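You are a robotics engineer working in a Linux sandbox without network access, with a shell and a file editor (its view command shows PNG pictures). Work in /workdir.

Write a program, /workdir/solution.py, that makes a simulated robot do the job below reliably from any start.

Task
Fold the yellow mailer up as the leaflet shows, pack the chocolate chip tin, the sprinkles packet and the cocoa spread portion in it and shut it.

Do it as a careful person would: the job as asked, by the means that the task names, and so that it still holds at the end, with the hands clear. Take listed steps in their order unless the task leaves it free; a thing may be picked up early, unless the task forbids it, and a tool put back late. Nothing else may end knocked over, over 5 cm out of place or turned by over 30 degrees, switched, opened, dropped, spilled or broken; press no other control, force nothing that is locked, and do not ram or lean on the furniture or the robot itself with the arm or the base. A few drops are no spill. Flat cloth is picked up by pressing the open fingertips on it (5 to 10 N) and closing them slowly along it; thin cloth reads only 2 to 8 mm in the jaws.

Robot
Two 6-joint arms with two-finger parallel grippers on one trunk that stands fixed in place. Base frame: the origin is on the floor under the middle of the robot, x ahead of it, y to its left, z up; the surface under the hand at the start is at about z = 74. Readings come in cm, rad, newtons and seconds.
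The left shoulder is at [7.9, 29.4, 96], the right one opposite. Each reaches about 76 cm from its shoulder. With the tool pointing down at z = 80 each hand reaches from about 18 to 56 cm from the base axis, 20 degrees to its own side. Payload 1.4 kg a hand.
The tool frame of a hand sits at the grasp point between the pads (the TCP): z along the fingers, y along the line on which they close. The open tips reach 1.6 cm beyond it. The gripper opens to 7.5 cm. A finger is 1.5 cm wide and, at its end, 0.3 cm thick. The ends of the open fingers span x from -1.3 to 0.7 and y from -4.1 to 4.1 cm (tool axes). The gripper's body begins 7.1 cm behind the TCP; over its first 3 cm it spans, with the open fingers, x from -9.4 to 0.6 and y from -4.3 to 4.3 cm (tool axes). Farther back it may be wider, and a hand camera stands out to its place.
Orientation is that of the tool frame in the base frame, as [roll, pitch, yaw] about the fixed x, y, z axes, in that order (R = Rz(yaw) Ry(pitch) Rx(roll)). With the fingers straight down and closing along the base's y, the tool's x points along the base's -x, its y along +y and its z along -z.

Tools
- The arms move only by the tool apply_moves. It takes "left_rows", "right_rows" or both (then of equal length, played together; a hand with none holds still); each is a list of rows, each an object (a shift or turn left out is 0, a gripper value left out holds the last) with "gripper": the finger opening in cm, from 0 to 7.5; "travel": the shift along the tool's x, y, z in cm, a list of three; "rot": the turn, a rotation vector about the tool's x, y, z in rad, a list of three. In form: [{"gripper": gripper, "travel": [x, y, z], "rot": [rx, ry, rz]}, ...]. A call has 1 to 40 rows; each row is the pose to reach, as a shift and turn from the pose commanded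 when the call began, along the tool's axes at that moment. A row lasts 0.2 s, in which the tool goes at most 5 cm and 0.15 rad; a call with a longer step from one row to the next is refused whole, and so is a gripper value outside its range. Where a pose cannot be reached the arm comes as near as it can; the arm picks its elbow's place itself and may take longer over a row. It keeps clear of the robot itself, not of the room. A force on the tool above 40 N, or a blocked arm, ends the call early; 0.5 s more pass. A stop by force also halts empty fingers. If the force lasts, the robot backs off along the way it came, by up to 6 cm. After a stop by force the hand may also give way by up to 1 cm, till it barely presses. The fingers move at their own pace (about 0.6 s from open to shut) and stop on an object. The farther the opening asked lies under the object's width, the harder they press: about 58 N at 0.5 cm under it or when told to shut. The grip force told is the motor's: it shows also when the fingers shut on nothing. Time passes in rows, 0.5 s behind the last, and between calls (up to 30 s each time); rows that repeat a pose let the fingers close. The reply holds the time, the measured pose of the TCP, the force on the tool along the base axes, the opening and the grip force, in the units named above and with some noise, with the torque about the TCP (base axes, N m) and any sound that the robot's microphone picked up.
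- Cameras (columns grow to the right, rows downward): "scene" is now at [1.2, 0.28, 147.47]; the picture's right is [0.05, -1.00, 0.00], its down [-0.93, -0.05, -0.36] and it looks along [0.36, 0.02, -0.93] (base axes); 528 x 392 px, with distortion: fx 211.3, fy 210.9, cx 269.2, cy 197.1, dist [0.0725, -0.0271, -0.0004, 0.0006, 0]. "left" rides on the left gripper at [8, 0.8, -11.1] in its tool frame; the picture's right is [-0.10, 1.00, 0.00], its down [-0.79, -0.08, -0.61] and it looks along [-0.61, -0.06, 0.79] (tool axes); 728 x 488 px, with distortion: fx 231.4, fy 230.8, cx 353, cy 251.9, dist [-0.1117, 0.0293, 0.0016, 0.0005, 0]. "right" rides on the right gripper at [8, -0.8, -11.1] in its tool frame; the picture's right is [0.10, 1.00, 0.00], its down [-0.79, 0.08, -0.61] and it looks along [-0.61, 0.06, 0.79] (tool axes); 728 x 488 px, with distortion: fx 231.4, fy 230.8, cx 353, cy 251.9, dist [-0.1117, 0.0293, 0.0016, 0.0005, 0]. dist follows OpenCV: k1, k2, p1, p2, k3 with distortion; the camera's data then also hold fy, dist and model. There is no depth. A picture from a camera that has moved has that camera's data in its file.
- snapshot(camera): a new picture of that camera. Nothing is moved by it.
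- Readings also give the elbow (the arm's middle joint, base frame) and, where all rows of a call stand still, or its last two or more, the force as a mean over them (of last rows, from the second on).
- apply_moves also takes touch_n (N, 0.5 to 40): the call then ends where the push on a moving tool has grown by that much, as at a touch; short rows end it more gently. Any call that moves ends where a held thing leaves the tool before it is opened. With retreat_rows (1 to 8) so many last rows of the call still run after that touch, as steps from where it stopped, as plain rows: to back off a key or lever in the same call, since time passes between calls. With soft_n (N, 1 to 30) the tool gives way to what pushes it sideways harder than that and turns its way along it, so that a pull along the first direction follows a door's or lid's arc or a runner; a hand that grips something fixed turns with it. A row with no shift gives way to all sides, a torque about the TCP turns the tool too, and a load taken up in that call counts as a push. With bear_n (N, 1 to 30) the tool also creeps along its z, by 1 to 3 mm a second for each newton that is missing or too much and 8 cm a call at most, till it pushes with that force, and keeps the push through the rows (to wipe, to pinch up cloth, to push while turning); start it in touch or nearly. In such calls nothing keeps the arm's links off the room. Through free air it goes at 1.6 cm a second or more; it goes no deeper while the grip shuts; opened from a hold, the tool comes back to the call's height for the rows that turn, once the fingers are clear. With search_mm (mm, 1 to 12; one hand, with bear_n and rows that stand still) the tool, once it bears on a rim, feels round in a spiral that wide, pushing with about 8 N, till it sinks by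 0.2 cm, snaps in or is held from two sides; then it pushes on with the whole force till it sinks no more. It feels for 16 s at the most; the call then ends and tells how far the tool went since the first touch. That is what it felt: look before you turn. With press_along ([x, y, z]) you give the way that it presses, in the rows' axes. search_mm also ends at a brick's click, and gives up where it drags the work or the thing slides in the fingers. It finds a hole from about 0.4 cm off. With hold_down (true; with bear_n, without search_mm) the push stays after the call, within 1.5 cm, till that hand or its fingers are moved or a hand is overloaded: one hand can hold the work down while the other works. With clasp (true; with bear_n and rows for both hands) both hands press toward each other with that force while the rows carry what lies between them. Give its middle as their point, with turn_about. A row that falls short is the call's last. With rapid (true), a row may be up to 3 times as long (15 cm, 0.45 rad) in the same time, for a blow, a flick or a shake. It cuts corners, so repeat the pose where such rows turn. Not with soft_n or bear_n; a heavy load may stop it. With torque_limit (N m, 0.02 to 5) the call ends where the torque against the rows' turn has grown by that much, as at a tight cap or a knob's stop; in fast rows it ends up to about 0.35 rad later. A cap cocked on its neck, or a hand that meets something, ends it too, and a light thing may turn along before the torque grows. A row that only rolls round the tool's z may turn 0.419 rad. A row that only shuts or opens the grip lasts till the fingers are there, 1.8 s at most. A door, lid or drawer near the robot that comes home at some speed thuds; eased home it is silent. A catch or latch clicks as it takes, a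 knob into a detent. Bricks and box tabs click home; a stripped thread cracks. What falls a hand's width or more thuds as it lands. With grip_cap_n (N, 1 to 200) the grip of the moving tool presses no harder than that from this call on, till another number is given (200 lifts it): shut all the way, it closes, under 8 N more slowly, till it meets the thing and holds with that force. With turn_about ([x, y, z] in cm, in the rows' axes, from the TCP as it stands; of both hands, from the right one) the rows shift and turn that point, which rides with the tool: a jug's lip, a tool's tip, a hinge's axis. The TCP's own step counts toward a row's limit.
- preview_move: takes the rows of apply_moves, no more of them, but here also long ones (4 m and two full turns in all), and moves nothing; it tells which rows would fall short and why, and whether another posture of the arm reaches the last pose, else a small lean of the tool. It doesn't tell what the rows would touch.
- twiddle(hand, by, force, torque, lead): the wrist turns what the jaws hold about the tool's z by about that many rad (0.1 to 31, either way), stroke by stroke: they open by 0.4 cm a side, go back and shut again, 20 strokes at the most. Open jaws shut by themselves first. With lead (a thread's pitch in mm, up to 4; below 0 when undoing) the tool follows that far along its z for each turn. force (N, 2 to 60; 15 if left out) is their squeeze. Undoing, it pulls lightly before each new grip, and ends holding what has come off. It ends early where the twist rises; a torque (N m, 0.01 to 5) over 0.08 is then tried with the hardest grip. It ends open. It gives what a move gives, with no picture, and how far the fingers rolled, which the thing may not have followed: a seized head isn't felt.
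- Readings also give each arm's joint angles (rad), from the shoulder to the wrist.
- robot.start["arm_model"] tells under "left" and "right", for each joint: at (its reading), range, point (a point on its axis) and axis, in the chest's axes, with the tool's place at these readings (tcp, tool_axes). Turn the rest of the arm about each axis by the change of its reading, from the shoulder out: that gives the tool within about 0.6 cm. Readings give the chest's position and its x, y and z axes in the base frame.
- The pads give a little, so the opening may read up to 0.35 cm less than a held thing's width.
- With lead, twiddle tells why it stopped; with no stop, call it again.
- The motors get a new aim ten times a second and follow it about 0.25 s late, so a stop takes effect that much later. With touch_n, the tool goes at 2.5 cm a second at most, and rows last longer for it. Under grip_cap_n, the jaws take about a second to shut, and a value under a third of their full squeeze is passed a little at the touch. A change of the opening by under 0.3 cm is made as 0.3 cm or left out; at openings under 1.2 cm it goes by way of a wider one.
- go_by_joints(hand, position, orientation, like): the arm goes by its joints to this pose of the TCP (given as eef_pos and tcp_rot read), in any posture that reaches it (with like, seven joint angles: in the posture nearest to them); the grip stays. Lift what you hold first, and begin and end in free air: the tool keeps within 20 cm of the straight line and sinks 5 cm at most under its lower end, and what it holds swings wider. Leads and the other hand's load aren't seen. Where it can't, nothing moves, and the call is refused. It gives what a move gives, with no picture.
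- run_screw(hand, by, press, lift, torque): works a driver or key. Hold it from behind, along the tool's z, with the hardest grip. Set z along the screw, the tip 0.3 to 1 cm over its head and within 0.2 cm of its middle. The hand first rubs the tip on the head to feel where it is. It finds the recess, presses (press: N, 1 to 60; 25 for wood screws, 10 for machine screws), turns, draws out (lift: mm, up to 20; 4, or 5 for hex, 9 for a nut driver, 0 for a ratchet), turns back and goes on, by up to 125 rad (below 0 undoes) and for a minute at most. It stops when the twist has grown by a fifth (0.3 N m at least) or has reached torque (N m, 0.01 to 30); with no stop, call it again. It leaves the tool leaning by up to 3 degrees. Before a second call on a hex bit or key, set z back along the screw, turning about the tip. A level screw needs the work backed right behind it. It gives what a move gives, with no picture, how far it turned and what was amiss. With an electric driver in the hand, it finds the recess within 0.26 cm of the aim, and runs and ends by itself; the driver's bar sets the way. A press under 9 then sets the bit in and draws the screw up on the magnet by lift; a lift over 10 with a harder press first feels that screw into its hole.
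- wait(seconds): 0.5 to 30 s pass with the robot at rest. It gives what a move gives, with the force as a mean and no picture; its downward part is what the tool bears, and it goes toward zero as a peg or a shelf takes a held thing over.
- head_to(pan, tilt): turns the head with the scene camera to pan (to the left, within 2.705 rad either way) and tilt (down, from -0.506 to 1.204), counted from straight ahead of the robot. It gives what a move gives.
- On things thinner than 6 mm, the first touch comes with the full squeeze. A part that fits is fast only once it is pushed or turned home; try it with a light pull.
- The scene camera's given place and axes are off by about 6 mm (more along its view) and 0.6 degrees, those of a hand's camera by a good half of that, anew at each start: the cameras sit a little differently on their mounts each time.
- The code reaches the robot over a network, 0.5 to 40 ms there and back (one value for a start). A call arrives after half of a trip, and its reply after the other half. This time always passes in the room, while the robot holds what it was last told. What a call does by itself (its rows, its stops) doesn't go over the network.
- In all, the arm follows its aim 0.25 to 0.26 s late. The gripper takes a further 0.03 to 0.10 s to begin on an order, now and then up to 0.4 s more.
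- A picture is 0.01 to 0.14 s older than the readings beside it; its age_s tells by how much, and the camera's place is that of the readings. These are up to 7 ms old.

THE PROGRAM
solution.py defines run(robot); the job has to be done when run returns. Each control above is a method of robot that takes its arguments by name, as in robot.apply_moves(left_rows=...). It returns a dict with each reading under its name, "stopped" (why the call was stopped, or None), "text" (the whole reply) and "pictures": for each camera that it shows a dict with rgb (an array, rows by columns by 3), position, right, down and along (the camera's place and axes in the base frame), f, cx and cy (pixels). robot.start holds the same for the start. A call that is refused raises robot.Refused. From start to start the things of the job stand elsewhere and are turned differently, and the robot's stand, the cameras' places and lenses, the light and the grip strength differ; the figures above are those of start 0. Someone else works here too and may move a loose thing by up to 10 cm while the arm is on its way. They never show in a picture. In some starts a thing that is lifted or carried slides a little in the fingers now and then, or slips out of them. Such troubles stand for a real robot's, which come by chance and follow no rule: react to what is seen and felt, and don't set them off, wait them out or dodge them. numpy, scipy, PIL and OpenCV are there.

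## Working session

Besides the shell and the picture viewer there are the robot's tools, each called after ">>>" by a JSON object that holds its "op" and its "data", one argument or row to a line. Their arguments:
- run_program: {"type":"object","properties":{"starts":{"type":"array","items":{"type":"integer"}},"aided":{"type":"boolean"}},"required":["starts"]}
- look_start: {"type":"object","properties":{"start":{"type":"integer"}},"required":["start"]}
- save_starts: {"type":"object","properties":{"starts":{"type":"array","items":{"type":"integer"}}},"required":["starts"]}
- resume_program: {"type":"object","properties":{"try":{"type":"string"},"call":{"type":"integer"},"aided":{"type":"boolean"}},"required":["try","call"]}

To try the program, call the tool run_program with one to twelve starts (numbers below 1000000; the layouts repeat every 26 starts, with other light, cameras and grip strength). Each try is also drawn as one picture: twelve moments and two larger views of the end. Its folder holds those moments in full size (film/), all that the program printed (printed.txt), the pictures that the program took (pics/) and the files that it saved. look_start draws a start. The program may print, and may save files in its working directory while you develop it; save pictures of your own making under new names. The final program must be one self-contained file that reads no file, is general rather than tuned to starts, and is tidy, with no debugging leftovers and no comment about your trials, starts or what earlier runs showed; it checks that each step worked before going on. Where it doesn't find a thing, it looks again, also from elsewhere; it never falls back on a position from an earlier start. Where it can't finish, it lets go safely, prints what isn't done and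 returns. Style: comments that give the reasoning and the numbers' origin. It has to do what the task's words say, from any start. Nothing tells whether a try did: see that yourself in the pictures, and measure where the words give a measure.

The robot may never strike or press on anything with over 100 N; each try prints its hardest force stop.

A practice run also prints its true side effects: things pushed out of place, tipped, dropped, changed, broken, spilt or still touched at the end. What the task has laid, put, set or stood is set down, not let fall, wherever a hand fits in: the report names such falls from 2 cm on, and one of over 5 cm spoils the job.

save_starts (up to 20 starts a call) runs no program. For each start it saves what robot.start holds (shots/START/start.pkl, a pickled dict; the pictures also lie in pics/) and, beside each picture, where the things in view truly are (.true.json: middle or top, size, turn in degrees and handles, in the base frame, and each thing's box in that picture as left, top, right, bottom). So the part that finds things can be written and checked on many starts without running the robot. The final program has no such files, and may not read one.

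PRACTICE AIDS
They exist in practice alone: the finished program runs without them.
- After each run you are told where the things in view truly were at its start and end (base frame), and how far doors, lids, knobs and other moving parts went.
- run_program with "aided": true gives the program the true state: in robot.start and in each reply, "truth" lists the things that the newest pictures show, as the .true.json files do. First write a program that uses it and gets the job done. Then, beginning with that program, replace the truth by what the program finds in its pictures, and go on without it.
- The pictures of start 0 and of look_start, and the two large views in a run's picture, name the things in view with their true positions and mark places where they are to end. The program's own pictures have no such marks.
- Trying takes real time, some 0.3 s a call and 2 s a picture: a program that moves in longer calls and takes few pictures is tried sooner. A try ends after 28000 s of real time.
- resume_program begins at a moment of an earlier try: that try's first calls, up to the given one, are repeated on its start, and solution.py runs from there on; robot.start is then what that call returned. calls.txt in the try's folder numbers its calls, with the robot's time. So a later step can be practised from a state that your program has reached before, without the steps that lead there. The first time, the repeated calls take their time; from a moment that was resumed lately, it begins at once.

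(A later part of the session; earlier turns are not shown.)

```bash
cd /workdir && wc -l src/*.py && cat src/e_job.py | sed -n 1,420p
```

```text
  245 src/a_geometry.py
  370 src/b_vision.py
   69 src/b_vision_items.py
  260 src/c_motion.py
  779 src/e_job.py
 1723 total


# ---------------------------------------------------------------- the job
SIDE_CREASES = ('outer', 'rim', 'inner')
BALANCE = vec(0, 5, 0)      # about the flat blank's centre of mass
SURFACE = CARD / 2
ROLL_AT = -2.4              # where along a side wall the fingers work, clear of the lid
# Where the fingertips touch (u, v); then, at 0, 60 and 150 degrees of the fold: the camera's heading,
# the fingers' tilt and heading, and how far the tip stands off the card when the finger touches it.
SWEEPS = {'front ear': (13, -8.8, [180, 180, 180], [40, 40, 32], [45, 75, 80], [0.4, 0.4, 0.5]),
          'back ear': (13, 8.8, [125, 112, 108], [45, 50, 50], [85, 75, 60], [1.0, 0.5, 0.3]),
          'wing': (12.6, 16, [125, 112, 108], [45, 50, 50], [85, 75, 60], [0.7, 0.3, 0.3])}
GENTLE, FIRM = 9, 200       # limits of the grip: for the light items, and none
GRASP, GRASP_HEIGHT = vec(-0.2, 0, 0.8), 1.5    # this point of the pads so high: tips 0.4 over the table
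PACK_TILT = 30              # at this lean the hand passes between the lid and the front wall
HOVER, CARRY = 5.0, 3.5     # heights for a last look at an item, and for carrying it over the others
PARK = 41                   # this far to the side, an item is clear of the blank and the hands


def grasp(place, tilt, toward):
    return Aim(place + GRASP_HEIGHT * EZ, tool_axes(toward + 180, tilt, toward), GRASP)


def pad(side, opening, up=0.0):
    """A point on one finger's pad, this far up from its tip, in tool axes."""
    return vec(0.1, side * opening / 2, 1.6 - up)


def astride_wall(mailer, u, axes):
    """Poses over the front wall as it stands by itself, and down it, a finger on each side."""
    top = mailer.on('front', vec(u, -11, 0))
    return [Aim(point, axes) for point in (top + 3 * EZ, top + EZ, mailer.on('front', vec(u, -9.3, 0)))]


class Job:
    def __init__(self, robot):
        self.robot, self.tracker = robot, Tracker(robot.start)
        self.arms = Arms(robot, self.tracker)
        self.edge = None                # x of the table's near edge
        self.free = list(HINGES)        # the creases that are not locked yet
        self.views = []                 # the newest pictures of the whole table
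        self.wall_held_at = {}
        self.carrier = None             # the hand that holds an item

    # ------------------------------------------------------------ looking and recovering
    @property
    def mailer(self):
        return self.tracker.mailer()

    def angle(self, name):
        return self.mailer.angles[name]

    def glance(self, *cameras):
        """Look at a mailer that has not been touched since the last look."""
        if self.tracker.fit([self.arms.view(camera) for camera in cameras]) < 0.45:
            raise Failed('the mailer is not where it was')

    def look(self, *cameras):
        self.tracker.loosen(0.4, 1.5, self.free)
        self.glance(*cameras)

    def stand_by(self, *hands):
        self.arms.swing({hand: stand_by_aim(hand) for hand in hands}, grip=dict.fromkeys(hands, OPEN))

    def locate(self, swing=40):
        """Find the mailer anywhere on the table, turned by up to `swing`, and its creases' angles."""
        self.stand_by(*HANDS)
        self.views = [self.arms.view(camera) for camera in ('scene', *HANDS)]
        scene, mailer = self.views[0], self.mailer
        lids = [self.angle('lid')] + ([0, 30, 90] if self.angle('flap') > 30 else [])
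        found = max((search_mailer(scene, mailer.bent({'lid': lid}), mailer.yaw + np.arange(-swing, swing + 1, 4))[0]
                     for lid in lids), key=scene.agreement)
        found, match = search_mailer(scene, found, found.yaw + np.arange(-4, 5, 2))
        if match < 0:
            raise Failed('the mailer is not in view')
        if scene.agreement(found) > scene.agreement(mailer) + 25:
            self.tracker.expect_pose(found.centre, found.yaw, 1.5, 3)
            if len(lids) > 1:
                self.tracker.expect_angle('lid', found.angles['lid'], 15)
        self.tracker.loosen(0.6, 2, self.free)
        return self.views

    def take_stock(self):
        self.tracker.survey(self.locate(), self.free)

    def calibrate(self):
        """Pictures of the flat blank from two postures of each hand tell the arms' errors."""
        self.tracker.expect_pose(Tracker.MIDDLE, 0, 1.5, 3)
        self.tracker.fit(self.locate(180)[:1])
        for hand, side in SIDE.items():
            views = [view for view in self.views if view.camera == hand]
            for aim in (Aim(vec(40, 12 * side, 88), tool_axes(180)),
                        Aim(vec(44, 8 * side, 81), tool_axes(90 * side, 35, -45 * side))):
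                self.arms.swing({hand: aim})
                views.append(self.arms.view(hand))
                self.tracker.fit(views[-1:])
            self.tracker.find_fingertips(views, self.arms.opening(hand))
            self.stand_by(hand)
        self.tracker.fit(self.locate(180))
        self.edge = find_table_edge(self.views[0])

    def back_off(self):
        """Set down what is carried, let go, and draw each hand back along its fingers and up."""
        for hand in HANDS:
            self.arms.start_afresh(hand)
            here = self.arms.aim[hand]
            try:
                if self.carrier == hand and self.arms.opening(hand) > 3:
                    self.set_down(hand, here.shifted((TABLE + 0.8 - here.tip[2]) * EZ), CARRY)
                self.arms.set_grip(hand, min(OPEN, self.arms.opening(hand) + 3), grip_cap_n=FIRM)
                self.arms.move({hand: here.shifted(3 * EZ - 3 * here.axes[:, 2])})
            except (Failed, self.robot.Refused):
                self.arms.start_afresh(hand)
        self.carrier = None

    def achieve(self, act, done, tries=4):
        """Act and look, until it is seen to be done."""
        trouble = 'it did not work'
        for _ in range(tries):
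            if done():
                return
            try:
                act()
            except (Failed, self.robot.Refused) as error:
                trouble = error
                self.back_off()
            self.take_stock()
        if not done():
            raise Failed(trouble)

    # ------------------------------------------------------------ handling the items
    def item_place(self, item):
        """Middle and yaw from the newest pictures. Where these do not show it, each hand in turn
        goes out over the table, which also uncovers what it hid."""
        def views():
            yield from self.views
            for hand, side in SIDE.items():
                self.arms.swing({hand: Aim(vec(48, 28 * side, 100), tool_axes(180, 15))})
                yield self.arms.view(hand)
                self.arms.swing({hand: Aim(vec(24, 22 * side, 100), tool_axes(180))})
                yield self.arms.view('scene')
                self.stand_by(hand)

        for view in views():
            found = find_item(view, item)
            if found and found[0][0] > self.edge - 2:
                return found
        raise Failed(f'the {item.name} is not in view')

    def ease(self, hand, aim):
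        """How much room the joints have for a grasp and over it; 0 if the hand would hit something."""
        over = aim.shifted(3.5 * EZ)
        q, _ = self.tracker.joints_for(hand, over.p, over.axes)
        room = self.arms.room(hand, [aim, aim.shifted(HOVER * EZ)])
        return min(room, 0.4) if room > 0.06 and self.arms.clearance(hand, q, OPEN, self.mailer) > 1 else 0

    def best_grasp(self, item, place, yaw, to_pack):
        """Hand, tilt, heading and width of the easiest grasp, or None. Only one kind of grasp
        fits into the box: across the item's width, leaning away from the lid."""
        ways = [(90, item.width), (270, item.width)]
        if item.round:
            ways = [(a, item.width) for a in range(0, 360, 20)]
        elif not to_pack:
            ways += [(0, item.length), (180, item.length)]
        hand, options = 'left' if place[1] > 0 else 'right', []
        for tilt in [PACK_TILT] if to_pack else [PACK_TILT, 15, 0, 45]:
            for way, width in ways:
                ease = self.ease(hand, grasp(place, tilt, yaw + way))
                if ease:
                    options.append((ease - 0.004 * abs(tilt - PACK_TILT) - 0.15 * width
                                    - 0.0003 * abs(wrap(yaw + way)), hand, tilt, yaw + way, width))
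        return max(options)[1:] if options else None

    def pick_up(self, item, to_pack):
        """Hover until the hand's camera shows the item under the fingers, then take it gently."""
        place, yaw = self.item_place(item)
        for _ in range(4):
            choice = self.best_grasp(item, place, yaw, to_pack)
            if not choice:
                raise Failed(f'the {item.name} is out of reach')
            hand, tilt, toward, width = choice
            self.arms.swing({hand: grasp(place + HOVER * EZ, tilt, toward)}, grip={hand: OPEN})
            # Glare may blind the hand's camera; the grip's width below then has to tell.
            seen, seen_yaw = find_item(self.arms.view(hand), item) or (place, yaw)
            off, twist = np.linalg.norm(seen - place), wrap(2 * (seen_yaw - yaw)) / 2
            place, yaw, toward = seen, seen_yaw, toward + twist
            if off < 1.5 and abs(twist) < 12:
                break
        self.arms.move({hand: [grasp(place + z * EZ, tilt, toward) for z in (3, 0)]}, step=1)
        self.arms.settle(hand, 0.25)
        self.arms.set_grip(hand, SHUT, grip_cap_n=GENTLE)
        self.arms.set_grip(hand, SHUT)
        if abs(self.arms.opening(hand) - width) > 0.6:
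            raise Failed(f'the fingers missed the {item.name}')
        self.carrier = hand
        self.arms.move({hand: self.arms.aim[hand].shifted(CARRY * EZ)}, rest=0)
        return hand, tilt, yaw - toward

    def set_down(self, hand, aim, height):
        """Lower the held item until it bears, open the fingers by a little, and rise again."""
        self.arms.move({hand: aim.shifted(0.8 * EZ)}, step=1)
        self.arms.settle(hand, 0.2)
        self.arms.move({hand: aim.pushing(-1.5 * EZ)}, step=0.4)
        self.arms.set_grip(hand, min(OPEN, self.arms.opening(hand) + 0.9))
        self.carrier = None
        self.arms.move({hand: aim.shifted(height * EZ)}, rest=0, grip_cap_n=FIRM)

    def is_parked(self, item):
        """Out of the way of the swinging blank and the hands, and where it can be taken to pack."""
        place, yaw = self.item_place(item)
        return (abs(place[1]) > PARK - 2.5 and self.mailer.distance(place[None])[0] > 3.5
                and self.best_grasp(item, place, yaw, True))

    def free_spots(self, item):
        """Bare wood on the item's side of the table, the roomiest first."""
        place, _ = self.item_place(item)
        xs, ys = np.arange(20, 70), np.sign(place[1]) * np.arange(25, 56)
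        colour, _ = self.views[0].from_above(against_wood(self.views[0]), xs, ys)
        grid = np.stack(np.meshgrid(xs, ys, [TABLE], indexing='ij'), -1)[:, :, 0]
        bare = (abs(colour) < (0.08, 0.12, 0.6)).all(2) | (np.linalg.norm(grid - place, axis=2) < 5.5)
        room = cv2.distanceTransform(np.uint8(bare & (grid[..., 0] > self.edge)), cv2.DIST_L2, 5)
        score = np.minimum(room, 8) - 0.05 * abs(grid[..., 0] - 46) - 1.2 * abs(abs(grid[..., 1]) - PARK)
        score[(abs(grid[..., 0] - 47) > 13) | (abs(grid[..., 1]) < PARK - 1)] = -np.inf
        return grid.reshape(-1, 3)[np.argsort(-score.ravel())[:40]]

    def park(self, item):
        spots = self.free_spots(item)
        hand, tilt, yaw = self.pick_up(item, False)
        aims = (grasp(spot, tilt, toward) for spot in spots for toward in vec(15, 45, -15, 75) * SIDE[hand]
                if self.ease(hand, grasp(spot, tilt, toward)) and self.best_grasp(item, spot, yaw + toward, True))
        aim = next(aims, self.arms.aim[hand].shifted(-CARRY * EZ))
        self.arms.swing({hand: aim.shifted(CARRY * EZ)})
        self.set_down(hand, aim, HOVER)

    def is_packed(self, item):
        """Seen on the box's floor, clear of where the wings come down."""
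        mailer = self.mailer
        return any((abs((outline - mailer.centre) @ mailer.axes)[:, :2] < (8.8, 6.5)).all()
                   for outline in patches(self.views[0], item))

    def pack(self, item):
        """The items lie in a row. At the ends the fingers point a little outward, so that their
        thick upper part clears the side wall."""
        if not self.best_grasp(item, *self.item_place(item), True):
            self.park(item)
            self.take_stock()
        hand, _, _ = self.pick_up(item, True)

        def slot():
            ahead = self.mailer.yaw + 90
            return Aim(self.mailer.at(5.3 * item.slot, 0.2, GRASP_HEIGHT + 0.2 * abs(item.slot)),
                       turn(heading(ahead), -8 * item.slot) @ tool_axes(ahead + 180, PACK_TILT, ahead), GRASP)

        beside = grasp(self.mailer.at(-19 * SIDE[hand], -2), PACK_TILT, self.mailer.yaw + 90)
        self.arms.swing({hand: beside.shifted(CARRY * EZ)})
        self.look(hand, 'scene')
        self.arms.move({hand: [beside.shifted(7.5 * EZ), slot().shifted(7.5 * EZ)]}, step=2)
        self.set_down(hand, slot(), 8)

    # ------------------------------------------------------------ sliding the blank
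    def plan_slide(self, mailer, centre, yaw):
        """Two fingertip tracks that slide the blank as far toward a pose as the arms allow."""
        spots = np.array([(u, v, 0) for u in range(-20, 21, 2) for v in range(-10, 27, 2)], float)
        spots = spots[np.any([(spots @ panel.normals.T <= panel.offsets - 1.2).all(1)
                              for panel in PANELS.values()], 0)] + SURFACE * EZ
        swing, begin = wrap(yaw - mailer.yaw), mailer.at(*BALANCE)
        shift = mailer.moved(centre, yaw).at(*BALANCE) - begin
        axes = {hand: tool_axes(180, 35, -45 * SIDE[hand]) for hand in HANDS}
        for share in (1, 0.7, 0.5, 0.35, 0.25, 0.15):
            if abs(swing) * share > 70:
                continue
            tracks = np.stack([begin + t * shift + (spots - BALANCE) @ turn(EZ, mailer.yaw + t * swing).T
                               for t in np.linspace(0, share, 9)], 1)
            # The leaning hand's camera stands 14 cm nearer the robot than its fingertips.
            on_table = tracks[..., 0].min(1) > max(self.edge + 2.5, 33)
            usable = {hand: np.array([ok and self.arms.room(hand, [Aim(p, axes[hand]) for p in track[::4]]) > 0.15
                                      for ok, track in zip(on_table, tracks)]) for hand in HANDS}
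            # A wide pair has the leverage to turn the card against the table's friction.
            apart = tracks[:, None] - tracks[None]
            lever = np.minimum(np.linalg.norm(apart[:, :, 0], axis=-1), 26)
            room = np.minimum(apart[..., 1].min(2), 22)
            off = np.linalg.norm((spots[:, None] + spots[None]) / 2 - BALANCE, axis=-1)
            score = np.where(np.outer(usable['left'], usable['right']) & (lever > 18) & (room > 14),
                             lever + room - 0.2 * off, 0)
            if score.any():
                pair = np.unravel_index(score.argmax(), score.shape)
                return {hand: (tracks[i], axes[hand]) for hand, i in zip(HANDS, pair)}
        raise Failed('the blank is out of reach')

    def slide(self, centre, yaw):
        """Press two shut fingertips on the card and move them with it: they grip it better than
        the table does. Each leads by half its push, to overcome the table's friction."""
        plan, press = self.plan_slide(self.mailer, centre, yaw), 6.0
        self.arms.swing({hand: Aim(track[0] + 4 * EZ, axes) for hand, (track, axes) in plan.items()},
                        grip=dict.fromkeys(HANDS, SHUT))
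        paths = {}
        for hand, (track, axes) in plan.items():
            way = unit(np.gradient(track, axis=0))
            lead, track = 0.5 * way, np.r_[track[:1], track[1:] + 0.5 * way[1:]]
            paths[hand] = ([Aim(track[0] + 0.5 * EZ, axes), Aim(track[0], axes, force=-press * EZ)]
                           + [Aim(p, axes, force=press * (d - EZ)) for p, d in zip(track[1:], lead[1:])]
                           + [Aim(track[-1], axes, force=-press * EZ), Aim(track[-1], axes),
                              Aim(track[-1] + 3 * EZ, axes)])
        self.arms.move(paths, rest=0)

    def bring_blank(self, centre, yaw, within=(1.0, 3.0), twist=5):
        """Slide the flat blank to a pose, turning it near the table's edge, away from the leaflet."""
        for _ in range(10):
            mailer = self.mailer
            swing = wrap(yaw - mailer.yaw)
            if (abs(mailer.centre[:2] - centre[:2]) < within).all() and abs(swing) < twist:
                return
            hub = vec(max(self.edge + 12, 41), centre[1], 0)
            if abs(swing) > 25:
                far = np.linalg.norm((mailer.at(*BALANCE) - hub)[:2]) > 8
                step = mailer.yaw + (0 if far else swing - 10 * np.sign(swing))
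                self.slide(hub - turn(EZ, step) @ BALANCE, step)
            else:
                self.slide(centre, yaw)
            self.tracker.fit(self.locate(180)[:1])
        raise Failed('the blank would not slide into place')

    # ------------------------------------------------------------ carrying
    def wall_grip(self, hand, mailer, u, flip, slant=0):
        """The pose that holds the standing front wall from above. Where an upright hand cannot
        reach, it leans and bends the wall with it. None if it cannot reach at all."""
        for lean in (0, 5, -5, 10, -10, 15, -15, 20, -20, 30):
            bent = mailer.bent({'front': 90 + lean})
            along, down, _ = bent.frames['front'][1].T
            aim = Aim(bent.on('front', vec(u, -9.3 if slant > 40 else -8.3, 0)),
                      np.array([flip * along, np.cross(down, flip * along), down]).T @ turn(EY, -slant))
            if self.arms.room(hand, [aim] + astride_wall(mailer, u, aim.axes)) > 0.1:
                return aim
        return None

    def take_wall(self, hand, u, flip, slant=0):
        grip = self.wall_grip(hand, self.mailer, u, flip, slant)
        if not grip:
            raise Failed('the front wall is out of reach')
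        self.wall_held_at[hand] = u
        self.arms.swing({hand: astride_wall(self.mailer, u, grip.axes)[0]}, grip={hand: 5.0})
        self.look(hand)
        grip = self.wall_grip(hand, self.mailer, u, flip, slant) or grip
        self.arms.move({hand: astride_wall(self.mailer, u, grip.axes)[1:]}, rest=1)
        self.arms.move({hand: grip}, rest=3, grip={hand: SHUT})

    def leave_wall(self, hand):
        path = astride_wall(self.mailer, self.wall_held_at[hand], self.arms.aim[hand].axes)[::-1]
        self.arms.move({hand: path[0]}, rest=2, grip={hand: 5.0})
        self.arms.move({hand: path[1:]}, step=2.5, rest=1)

    def carry(self, centre, yaw, sense):
        """Take the blank by its front wall to a pose, turning in this sense, with as many new
        grips as the wrist needs."""
        hand = 'left'
        for _ in range(5):
            mailer = self.mailer
            swing = (sense * (yaw - mailer.yaw) + 40) % 360 - 40
            swing *= sense
            begin = mailer.at(*BALANCE)
            shift = mailer.moved(centre, yaw).at(*BALANCE) - begin
            if abs(swing) < 3 and np.linalg.norm(mailer.centre[:2] - centre[:2]) < 0.7:
                return
            poses = [mailer.moved(begin + t * shift - turn(EZ, mailer.yaw + t * swing) @ BALANCE,
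                                  mailer.yaw + t * swing) for t in np.linspace(0, 1, 19)]
            options = []
            for u in (0, -5, 5):
                for flip in (1, -1):
                    path = [self.wall_grip(hand, pose, u, flip) for pose in poses] + [None]
                    options.append((path.index(None), u, flip))
            count, u, flip = max(options, key=lambda option: option[0])
            if count < 2:
                raise Failed('the front wall is out of reach')
            self.take_wall(hand, u, flip)
            path = [self.wall_grip(hand, pose, u, flip) for pose in poses[:count]]
            path = [aim for aim in path if aim]
            self.arms.move({hand: [aim.shifted(0.6 * EZ) for aim in path] + path[-1:]}, rest=1)
            self.arms.settle(hand)
            self.tracker.expect_pose(poses[count - 1].centre, poses[count - 1].yaw, 0.7, 2)
            self.leave_wall(hand)
            self.look(hand, 'scene')
        raise Failed('the blank could not be carried into place')

    # ------------------------------------------------------------ folding
    def hold_down(self, hand, u, v, press=12.0):
        """Pin the card with one fingertip, the hand leaning out of the other one's way. The jaws
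        stay a little open, because shut tips catch the card between them."""
        axes = tool_axes(180, 42, -90 * SIDE[hand])
        aim = Aim(self.mailer.at(u, v, SURFACE), axes, pad(-np.sign(axes[2, 1]), 0.7))
        self.arms.swing({hand: aim.shifted(4 * EZ)}, grip={hand: 0.7})
        self.arms.move({hand: [aim.shifted(0.5 * EZ), aim.pushing(-press * EZ)]}, step=1)

    def let_go(self, hand, up=5.0):
        aim = self.arms.aim[hand]
        self.arms.move({hand: [aim.pushing((0, 0, 0)), aim.shifted(up * EZ)]}, rest=0)

    def fork(self, point, ahead, tilt, up=0.0, force=(0, 0, 0)):
        """The open right hand, pointing `ahead`, with its near finger's pad at a point."""
        axes = tool_axes(ahead - 90, tilt, ahead)
        return Aim(point, axes, pad(-np.sign(axes[:, 1] @ heading(ahead)), OPEN, up), force)

    def fork_under(self, edge, ahead, tilt):
        """Bring the near fingertip down just outside an edge that overhangs the table. The hand
        leans as far as the robot's plate allows at the nearest table."""
        self.arms.swing({'right': self.fork(edge(self.mailer) + 7 * EZ, ahead, tilt, 1.2)},
                        grip={'right': OPEN})
        self.look('right')
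        point = edge(self.mailer) - 0.5 * heading(ahead)
        self.arms.move({'right': [self.fork(point + z * EZ, ahead, tilt, 1.2) for z in (2, 0)]}, step=1)
        self.arms.settle('right')
        self.glance('right')

    def fold_front(self):
        """Card springs back by almost half, so the wall is bent to 141 degrees, where its ears
        meet the side walls, and held there for 10 s; it then rests nearly upright."""
        if self.angle('front') < 25:
            self.bring_blank(vec(self.edge + 9.3, 0, 0), -90)
        u, ahead = 5, self.mailer.yaw + 90
        self.hold_down('left', -2.5, 2.2, 15)
        self.fork_under(lambda mailer: mailer.on('front', vec(u, -11.5, 0)), ahead, 20)
```

```bash
cd /workdir && cat src/e_job.py | sed -n 420,780p
```

```text
        self.fork_under(lambda mailer: mailer.on('front', vec(u, -11.5, 0)), ahead, 20)
        mailer = self.mailer

        def at(angle, radius, tilt, up):
            bent = mailer.bent({'front': angle})
            # A fresh crease takes 2 N; pressing toward the crease keeps the edge on the pad.
            force = vec(0, 2.5 * (angle < 60), np.interp(angle, [0, 20, 60], [0, 2, 1]))
            return self.fork(bent.on('front', vec(u, -5.6 - radius, 0)), ahead, tilt, up,
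                             bent.frames['front'][1] @ force)

        steps = ([(a, 5.5, 20, 1.2) for a in (0, 8, 16, 28, 40, 55)] + [(70, 4.8, 25, 0.3)]
                 + [(a, 4.6, 30, 0) for a in (90, 110, 130, 145, 156)])
        self.arms.move({'right': [at(*step) for step in steps if step[0] > mailer.angles['front'] - 8]}, step=1)
        self.robot.wait(seconds=10)
        back = [at(angle, 4.6, 30, 0).pushing((0, 0, 0)) for angle in (115, 90, 68)]
        self.arms.move({'right': back + [back[-1].shifted(7 * EZ)]}, rest=0)
        self.let_go('left', 9)
        self.tracker.expect_angle('front', 83, 8)

    def fold_back(self):
        """The lid and the back wall are lifted as one by the flap's end. The near fingertip slides
        down to the wall once the lid leans away far enough to pass under the far finger."""
        self.carry(vec(51.5, 4, 0), 90, -1)
        u, ahead = 2, self.mailer.yaw - 90
        self.hold_down('left', 18.5, 1.5, 13)
        self.fork_under(lambda mailer: mailer.on('flap', vec(u, 28.08, 0)), ahead, 14)
        mailer = self.mailer

        def at(angle, v, tilt, up=0.0):
            # The lid's and the flap's creases bend a little, but do not break.
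            bent = mailer.bent({'back': angle, 'flap': min(0.2 * angle, 4) * (v > 24),
                                'lid': min(0.7 * angle, 13) * np.clip((v - 11.6) / 10, 0, 1)})
            panel = 'flap' if v > 22.57 else 'lid' if v > 11.6 else 'back'
            # From 140 degrees on, the ears bear on the side walls and have to flex.
            push = np.interp(angle, [140, 155], [0, 3]) * bent.frames['back'][1][:, 2]
            return self.fork(bent.on(panel, vec(u, v, 0)), ahead, tilt, up, push)

        steps = ([(a, 27.4, 17 + 0.4 * a, 1.2) for a in (0, 2, 4, 8, 12, 18, 24, 32, 40, 50, 60)]
                 + [(75, 26, 48), (90, 25.5, 56), (105, 25, 62), (118, 24.5, 65), (125, 20, 65),
                    (132, 14, 60), (138, 10.5, 52), (147, 10.5, 48), (159, 10.5, 45)])
        self.arms.move({'right': [at(*step) for step in steps if step[0] > mailer.angles['back'] - 4]}, step=1.2)
        self.robot.wait(seconds=10)
        back = at(120, 10.5, 45)
        self.arms.move({'right': [back, back.shifted(4 * EZ - 14 * heading(ahead))]}, step=2, rest=0)
        self.let_go('left', 9)
        self.tracker.expect_angle('back', 87, 8)
        for name in ('lid', ('back ear', 1), ('back ear', -1)):
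            self.tracker.expect_angle(name, 0, 5)

    def face_front(self):
        self.carry(vec(max(42, self.edge + 5), 0, 0), -90, 1)

    def faces_front(self):
        return abs(wrap(self.mailer.yaw + 90)) < 6

    def hold_wall(self, hand, u=5, slant=36):
        """Grip the front wall on this hand's side of the middle, the camera outward."""
        self.take_wall(hand, -u * SIDE[hand], -SIDE[hand], slant)

    def sweep(self, hand, mailer, part, angle, out=0.0, off=0.0, push=0.0):
        """The shut fingertips on the outer face of an ear or a wing, whose creases stand upright."""
        s, ahead = -SIDE[hand], mailer.yaw + 90
        u, v, *table = SWEEPS[part]
        camera, tilt, toward, gap = (np.interp(angle, [0, 60, 150], values) for values in table)
        bent = mailer.bent({(part, s): angle})
        return Aim(bent.on((part, s), vec(s * (u + out), v, -gap - off)),
                   tool_axes(ahead + s * camera, tilt, ahead + s * toward),
                   force=push * bent.frames[part, s][1][:, 2])

    def fold_ear(self, hand, ear, most=160):
        """An ear springs back to 0.57 of its fold. The back wall gives way to the push."""
        name, mailer = (ear, -SIDE[hand]), self.mailer
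        now, back = mailer.angles[name], mailer.angles['back']

        def at(angle, out=0.0, off=0.0):
            leaning = mailer.bent({'back': np.interp(angle, [90, 150], [back, 66])})
            return self.sweep(hand, leaning, ear, angle, out, off)

        self.arms.swing({hand: at(now, 5, 1)}, grip={hand: SHUT})
        self.arms.move({hand: [at(now, 0, 1)] + [at(a) for a in np.linspace(now, most, 12)]}, step=1)
        self.robot.wait(seconds=3)
        self.arms.move({hand: [at(a) for a in (135, 110, 90, 70)] + [at(70, 0, 5)]}, rest=0)
        self.tracker.expect_angle(name, 88, 10)
        self.tracker.expect_angle('back', back - 5, 10)
        self.look(hand)

    def loose_ears(self, hand, least=78):
        return [ear for ear in ('front ear', 'back ear') if self.angle((ear, -SIDE[hand])) < least]

    def fold_ears(self, hand):
        self.hold_wall(OTHER[hand])
        for ear in self.loose_ears(hand):
            self.fold_ear(hand, ear)
        self.stand_by(hand)
        self.leave_wall(OTHER[hand])

    def fold_wing(self, hand, most=165):
        """A wing takes 2.5 N, under which the lid leans over and the box yields in the other hand."""
        self.hold_wall(OTHER[hand], 2, 46)
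        name, mailer = ('wing', -SIDE[hand]), self.mailer
        now = mailer.angles[name]

        def at(angle, out=0.0, off=0.0, load=0.0):
            give = np.interp(angle, [0, 20, 60, 100, 150], [0, 12, 10, 0, -4]) * load
            return self.sweep(hand, mailer.bent({'lid': mailer.angles['lid'] + give}), 'wing', angle,
                              out, off, 2.5 * load)

        self.arms.swing({hand: at(now, 5, 1.5)}, grip={hand: SHUT})
        self.arms.follow(hand, [at(now, 0, 1.5)] + [at(a, load=min(1, (a - now) / 25))
                                                    for a in np.linspace(now, most, 14)])
        self.robot.wait(seconds=3)
        self.arms.move({hand: [at(a, load=(a - 85) / 80) for a in (140, 115, 90)] + [at(70), at(70, 0, 5)]}, rest=0)
        self.tracker.expect_angle(name, 90, 10)
        self.tracker.expect_angle('lid', 0, 4)
        self.stand_by(hand)
        self.leave_wall(OTHER[hand])
        self.inspect(OTHER[hand])

    def inspect(self, hand):
        """Look at the box from over its front, where both wings show against the table."""
        mailer = self.mailer
        ahead = mailer.yaw + 90
        self.arms.swing({hand: Aim(mailer.at(0, -7, 17), tool_axes(ahead + 180, 15, ahead))}, grip={hand: OPEN})
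        self.look(hand)

    def draw_back_wall(self, hand):
        """Folding its ears leaves the back wall leaning out. Under 84 degrees they stand too high
        for a side to roll over them, so the wall is drawn upright by one of them."""
        s, mailer = -SIDE[hand], self.mailer
        ahead, now = mailer.yaw + 90, mailer.angles['back']

        def at(angle, press=0.0):
            return Aim(mailer.bent({'back': angle}).on(('back ear', s), vec(s * 12, 8.8, 0)),
                       tool_axes(ahead + 180, angle - 47, ahead), force=-press * EZ)

        self.arms.swing({hand: at(now).shifted(5 * EZ)}, grip={hand: 4.0})
        self.arms.move({hand: at(now)}, rest=1)
        self.arms.set_grip(hand, SHUT)
        self.arms.move({hand: [at(a, 3) for a in np.linspace(now, 93, 4)] + [at(88)]}, step=0.5)
        self.arms.set_grip(hand, 3.0)
        self.arms.move({hand: at(88).shifted(6 * EZ - 2 * heading(ahead))}, rest=0)
        self.tracker.expect_angle('back', 86, 6)
        self.look(hand)

    def side_axes(self, hand, tilt):
        """The fingers close across a side wall, lean away from the lid, and point inward by `tilt`."""
        ahead = self.mailer.yaw + 90
        return tool_axes(ahead + 180, tilt, ahead - 90 * SIDE[hand]) @ turn(EY, -25)

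    def raise_side(self, hand):
        """The other hand lifts the front wall, so that the fingertips get under the flat side."""
        s, mailer, holder = -SIDE[hand], self.mailer, OTHER[hand]
        axes, hold = self.side_axes(hand, 50), self.arms.aim[holder]

        def at(u, z):
            return Aim(mailer.at(s * u, ROLL_AT, z), axes)

        self.arms.swing({hand: at(24, 3)}, grip={hand: SHUT})
        self.arms.move({holder: hold.shifted(4 * EZ + 0.5 * heading(mailer.yaw + 90))}, step=1)
        self.arms.move({hand: [at(23, 0.7), at(20.3, 0.7), at(20.3, 2)]}, step=1, rest=0)
        self.arms.move({holder: hold, hand: at(20, 2.2)}, step=1, rest=0)

    def roll_side(self, hand):
        """The upper finger stands the side up and pushes its inner wall over, while the lower one
        comes to lie against the outer wall; then both close on the fold."""
        s, mailer = -SIDE[hand], self.mailer
        axes = self.side_axes(hand, 50)
        upper = np.sign(axes[2, 1])

        def bent(outer, roll):
            return mailer.bent({('outer', s): outer, ('rim', s): 0.4 * roll, ('inner', s): 0.6 * roll})

        path = []
        for outer, roll in [(a, 0) for a in range(20, 91, 10)] + [(90, a) for a in range(15, 76, 15)]:
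            opening = np.interp(outer, [50, 90], [0, 6.2])
            gap = np.interp(outer + roll, [0, 40, 60, 105], [1.5, 0.5, 0.3, 0.15])
            path.append((Aim(bent(outer, roll).on(('inner', s), vec(s * 20.2, ROLL_AT, -gap)), axes,
                             pad(upper, opening)), opening))
        if mailer.angles['rim', s] + mailer.angles['inner', s] > 30:
            # A side that has been rolled before is bent already, and is met from beside.
            path = [(path[-1][0].shifted(out * s * mailer.axes[:, 0]), 6.2) for out in (10, 0)]
            self.arms.swing({hand: path[0][0]}, grip={hand: 6.2})
        for roll in (90, 105, 120, 135, 150, 160):
            shape, up = bent(90, roll), np.interp(roll, [120, 160], [0, 1])
            inner = shape.on(('inner', s), vec(s * (20.2 - up), ROLL_AT, -SURFACE))
            outer = shape.on(('outer', s), vec(s * (11.5 + up), ROLL_AT, -SURFACE))
            opening = np.linalg.norm(inner - outer)
            tilt = np.degrees(np.arcsin((inner - outer)[2] / opening))
            path.append((Aim((inner + outer) / 2, self.side_axes(hand, tilt)), opening))
        aims, openings = zip(*path)
        self.arms.move({hand: list(aims)}, step=1, grip={hand: openings})
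        for name in SIDE_CREASES:
            self.tracker.expect_angle((name, s), 50, 12)        # where they spring back to

    def seat_tabs(self, hand):
        """The tabs are a push fit. Rolling the pinched double wall outward about its top shears
        the inner wall down by a millimetre or two. True if both tabs were heard to click."""
        s, mailer, depth = -SIDE[hand], self.mailer, 3.3

        def at(roll, force):
            axes = self.side_axes(hand, -roll)
            inward = -np.sign(axes[:, 1] @ mailer.axes[:, 0] * s)
            half = (0.6 * cosd(roll) + depth * sind(roll)) / 2
            return Aim(mailer.at(s * 9.65, ROLL_AT, 6.05) + axes @ turn(EY, 25) @ vec(0, inward * half, depth),
                       axes, force=-force * EZ)

        wanted = self.arms.clicks + 2
        for _ in range(3):
            self.arms.move({hand: at(7, 0)}, rest=0)
            self.arms.set_grip(hand, SHUT)
            for roll in (16, 22):
                if self.arms.clicks < wanted:
                    self.arms.move({hand: at(roll, 12)}, step=0.3, rest=3)
            self.arms.move({hand: self.arms.actual(hand).pushing(-2 * EZ)}, rest=0)
            self.arms.set_grip(hand, 3.0)
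            if self.arms.clicks >= wanted:
                break
        return self.arms.clicks >= wanted

    def lock_side(self, hand):
        s, holder = -SIDE[hand], OTHER[hand]
        if 'back' in self.free:
            self.draw_back_wall(holder)
        self.hold_wall(holder)
        if self.angle(('rim', s)) + self.angle(('inner', s)) < 30:
            self.raise_side(hand)
        self.look(holder)
        if self.angle('back') < 82:
            raise Failed('the back wall leans out')
        self.roll_side(hand)
        if self.seat_tabs(hand):
            locked = [(name, s) for name in (*SIDE_CREASES, 'front ear', 'back ear')] + ['front', 'back']
            self.free = [name for name in self.free if name not in locked]
            for name in locked:
                self.tracker.expect_angle(name, 90, 1)
        else:
            self.arms.set_grip(hand, OPEN)
        self.let_go(hand, 7)
        self.stand_by(hand)
        self.leave_wall(holder)

    def is_locked(self, hand):
        return ('outer', -SIDE[hand]) not in self.free

    def crease_flap(self):
        """A push would fold the lid, not the flap, so the flap is pinched and turned about its
        crease. The hand cannot point upward, so the other one tips the box back meanwhile."""
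        self.hold_wall('left', 5, 46)
        mailer, hold = self.mailer, self.arms.aim['left']
        pivot = mailer.at(0, HALF_DEPTH)

        def at(angle, back=0.0):
            tip = turn(mailer.axes[:, 0], -np.interp(angle, [56, 106], [0, 26]))
            bent = Mailer(pivot + tip @ (mailer.centre - pivot), tip @ mailer.axes, {**mailer.angles, 'flap': angle})
            along, out, face = bent.frames['flap'][1].T
            z = -(along + out) / np.sqrt(2)
            return (Aim(pivot + tip @ (hold.tip - pivot), tip @ hold.axes),
                    Aim(bent.on('flap', vec(3.5, 25.3, 0)) - back * z, np.array([np.cross(face, z), face, z]).T))

        def turn_flap(*angles):
            self.arms.move(dict(zip(HANDS, map(list, zip(*map(at, angles))))), step=1)

        now = mailer.angles['flap']
        self.arms.swing({'right': at(now, 7)[1]}, grip={'right': 5.0})
        self.arms.move({'right': at(now)[1]})
        self.arms.set_grip('right', SHUT)
        turn_flap(*np.linspace(now, 106, 12))
        self.robot.wait(seconds=3)
        turn_flap(96, 86, 76, 66, 56)
        self.arms.set_grip('right', 4.0)
        self.arms.move({'right': at(56, 7)[1]}, rest=0)
        self.tracker.expect_angle('flap', 58, 10)
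        self.tracker.expect_angle('lid', 2, 5)
        self.stand_by('right')
        self.leave_wall('left')

    def look_from_beside(self):
        """From low beside the box, the lid and the flap stand out against the room."""
        mailer = self.mailer
        self.arms.swing({'right': Aim(mailer.at(20, 0, 15), tool_axes(mailer.yaw, 45, mailer.yaw + 180))},
                        grip={'right': OPEN})
        self.tracker.loosen(0.6, 2, self.free)
        self.tracker.survey([self.arms.view('right'), self.arms.view('scene')], self.free)

    def shut_lid(self, flap=112):
        """The flap's end clears the front wall only if it is bent by over 104 degrees as the lid
        passes 61, and a push on it would shove the box. So the fingers straddle the ridge between
        lid and flap, squeeze them together, and swing both over. The flap is bent no further than
        it must be, because its spring against the front wall is what keeps the lid shut."""
        self.look_from_beside()
        mailer, u, reach = self.mailer, 1.0, 3.5
        along = mailer.axes[:, 0]

        def axes_at(tilt):
            return turn(along, tilt) @ mailer.axes @ turn(EX, 180) @ turn(EY, -48)

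        def straddle(lid, angle, tilt, spare, push, lean=0.0):
            opening = reach * sind(angle) / cosd(tilt - lid) + spare
            near = mailer.bent({'lid': lid, 'flap': angle}).on('flap', vec(u, 22.57 + reach, -SURFACE))
            return Aim(near, axes_at(tilt), vec(0.6, opening / 2, 1.6), turn(along, lean) @ EZ * -push), opening

        def press(lid, tilt, opening, push=2.5):
            far = mailer.bent({'lid': lid}).on('lid', vec(u, 22.57 - reach, -0.2))
            return Aim(far, axes_at(tilt), vec(0.6, -opening / 2, 1.6), turn(along, 10) @ EZ * -push), opening

        def squeeze(give, angle, tilt, spare, push, lean):
            more = max(lid - give, 0)       # a lid that has been shut before stays half way
            return straddle(give + more, angle, tilt + more, spare, push, lean + 0.5 * more)

        lid, now = mailer.angles['lid'], mailer.angles['flap']
        above, opening = straddle(lid, now - 12, lid + 10, 1.5, 0)
        self.arms.swing({'right': above.shifted(2 * mailer.frames['lid'][1][:, 1])}, grip={'right': opening})
        self.arms.follow('right', *zip(
            (above, opening), straddle(lid, now, lid + 10, 1.5, 0),
            *(squeeze(*step) for step in ((3, 65, 5, 1.5, 0.8, 0), (5, 75, 0, 1.5, 1.4, 8), (6, 85, -5, 1.3, 1.8, 12),
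                                          (7, 95, -10, 1.2, 2, 15), (9, 103, -15, 1, 2.2, 15),
                                          (12, flap - 3, -18, 0.8, 2.4, 12)) if step[1] > now),
            *(straddle(a, flap, a - 32, 0.3, np.interp(a, [25, 50], [2.6, 1.6])) for a in range(14, 71, 4) if a > lid),
            press(72, 30, 4.7), press(75, 22, 6), *(press(a, 15, 6) for a in (80, 85, 90))))
        self.arms.move({'right': press(90, 15, 6, 8)[0]})
        self.robot.wait(seconds=12)
        self.let_go('right', 12)
        self.tracker.expect_angle('lid', 88, 3)
        self.tracker.expect_angle('flap', 90, 3)
        self.look_from_beside()

    def plan(self):
        """The leaflet's steps in order, as (words, action, check)."""
        def both(words, act, done, *args):
            return words, partial(act, *args), partial(done, *args)

        def beyond(name, angle):
            return lambda: self.angle(name) > angle

        return [
            ('find the blank and the table', self.calibrate, lambda: self.edge),
            *(both(f'put the {item.name} aside', self.park, self.is_parked, item) for item in ITEMS),
            ('fold the front wall up', self.fold_front, beyond('front', 74)),
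            ('fold the back wall up', self.fold_back, beyond('back', 70)),
            ('turn the front to the robot', self.face_front, self.faces_front),
            *(both(f'fold the {hand} ears in', self.fold_ears, lambda hand: not self.loose_ears(hand), hand)
              for hand in HANDS[::-1]),
            *(both(f'roll and lock the {hand} side', self.lock_side, self.is_locked, hand) for hand in HANDS),
            *(both(f'pack the {item.name}', self.pack, self.is_packed, item) for item in ITEMS),
            *((f'fold the {hand} wing in', partial(self.fold_wing, hand), beyond(('wing', -SIDE[hand]), 86))
              for hand in HANDS),
            ('crease the flap', self.crease_flap, beyond('flap', 42)),
            ('shut the lid', self.shut_lid, beyond('lid', 84))]


def run(robot):
    job = Job(robot)
    steps = job.plan()
    for index, (_, act, done) in enumerate(steps):
        try:
            job.achieve(act, done)
        except (Failed, robot.Refused) as trouble:
            job.back_off()
            print(f'Stopped: {trouble}. Not done:', '; '.join(step[0] for step in steps[index:]))
            return
```

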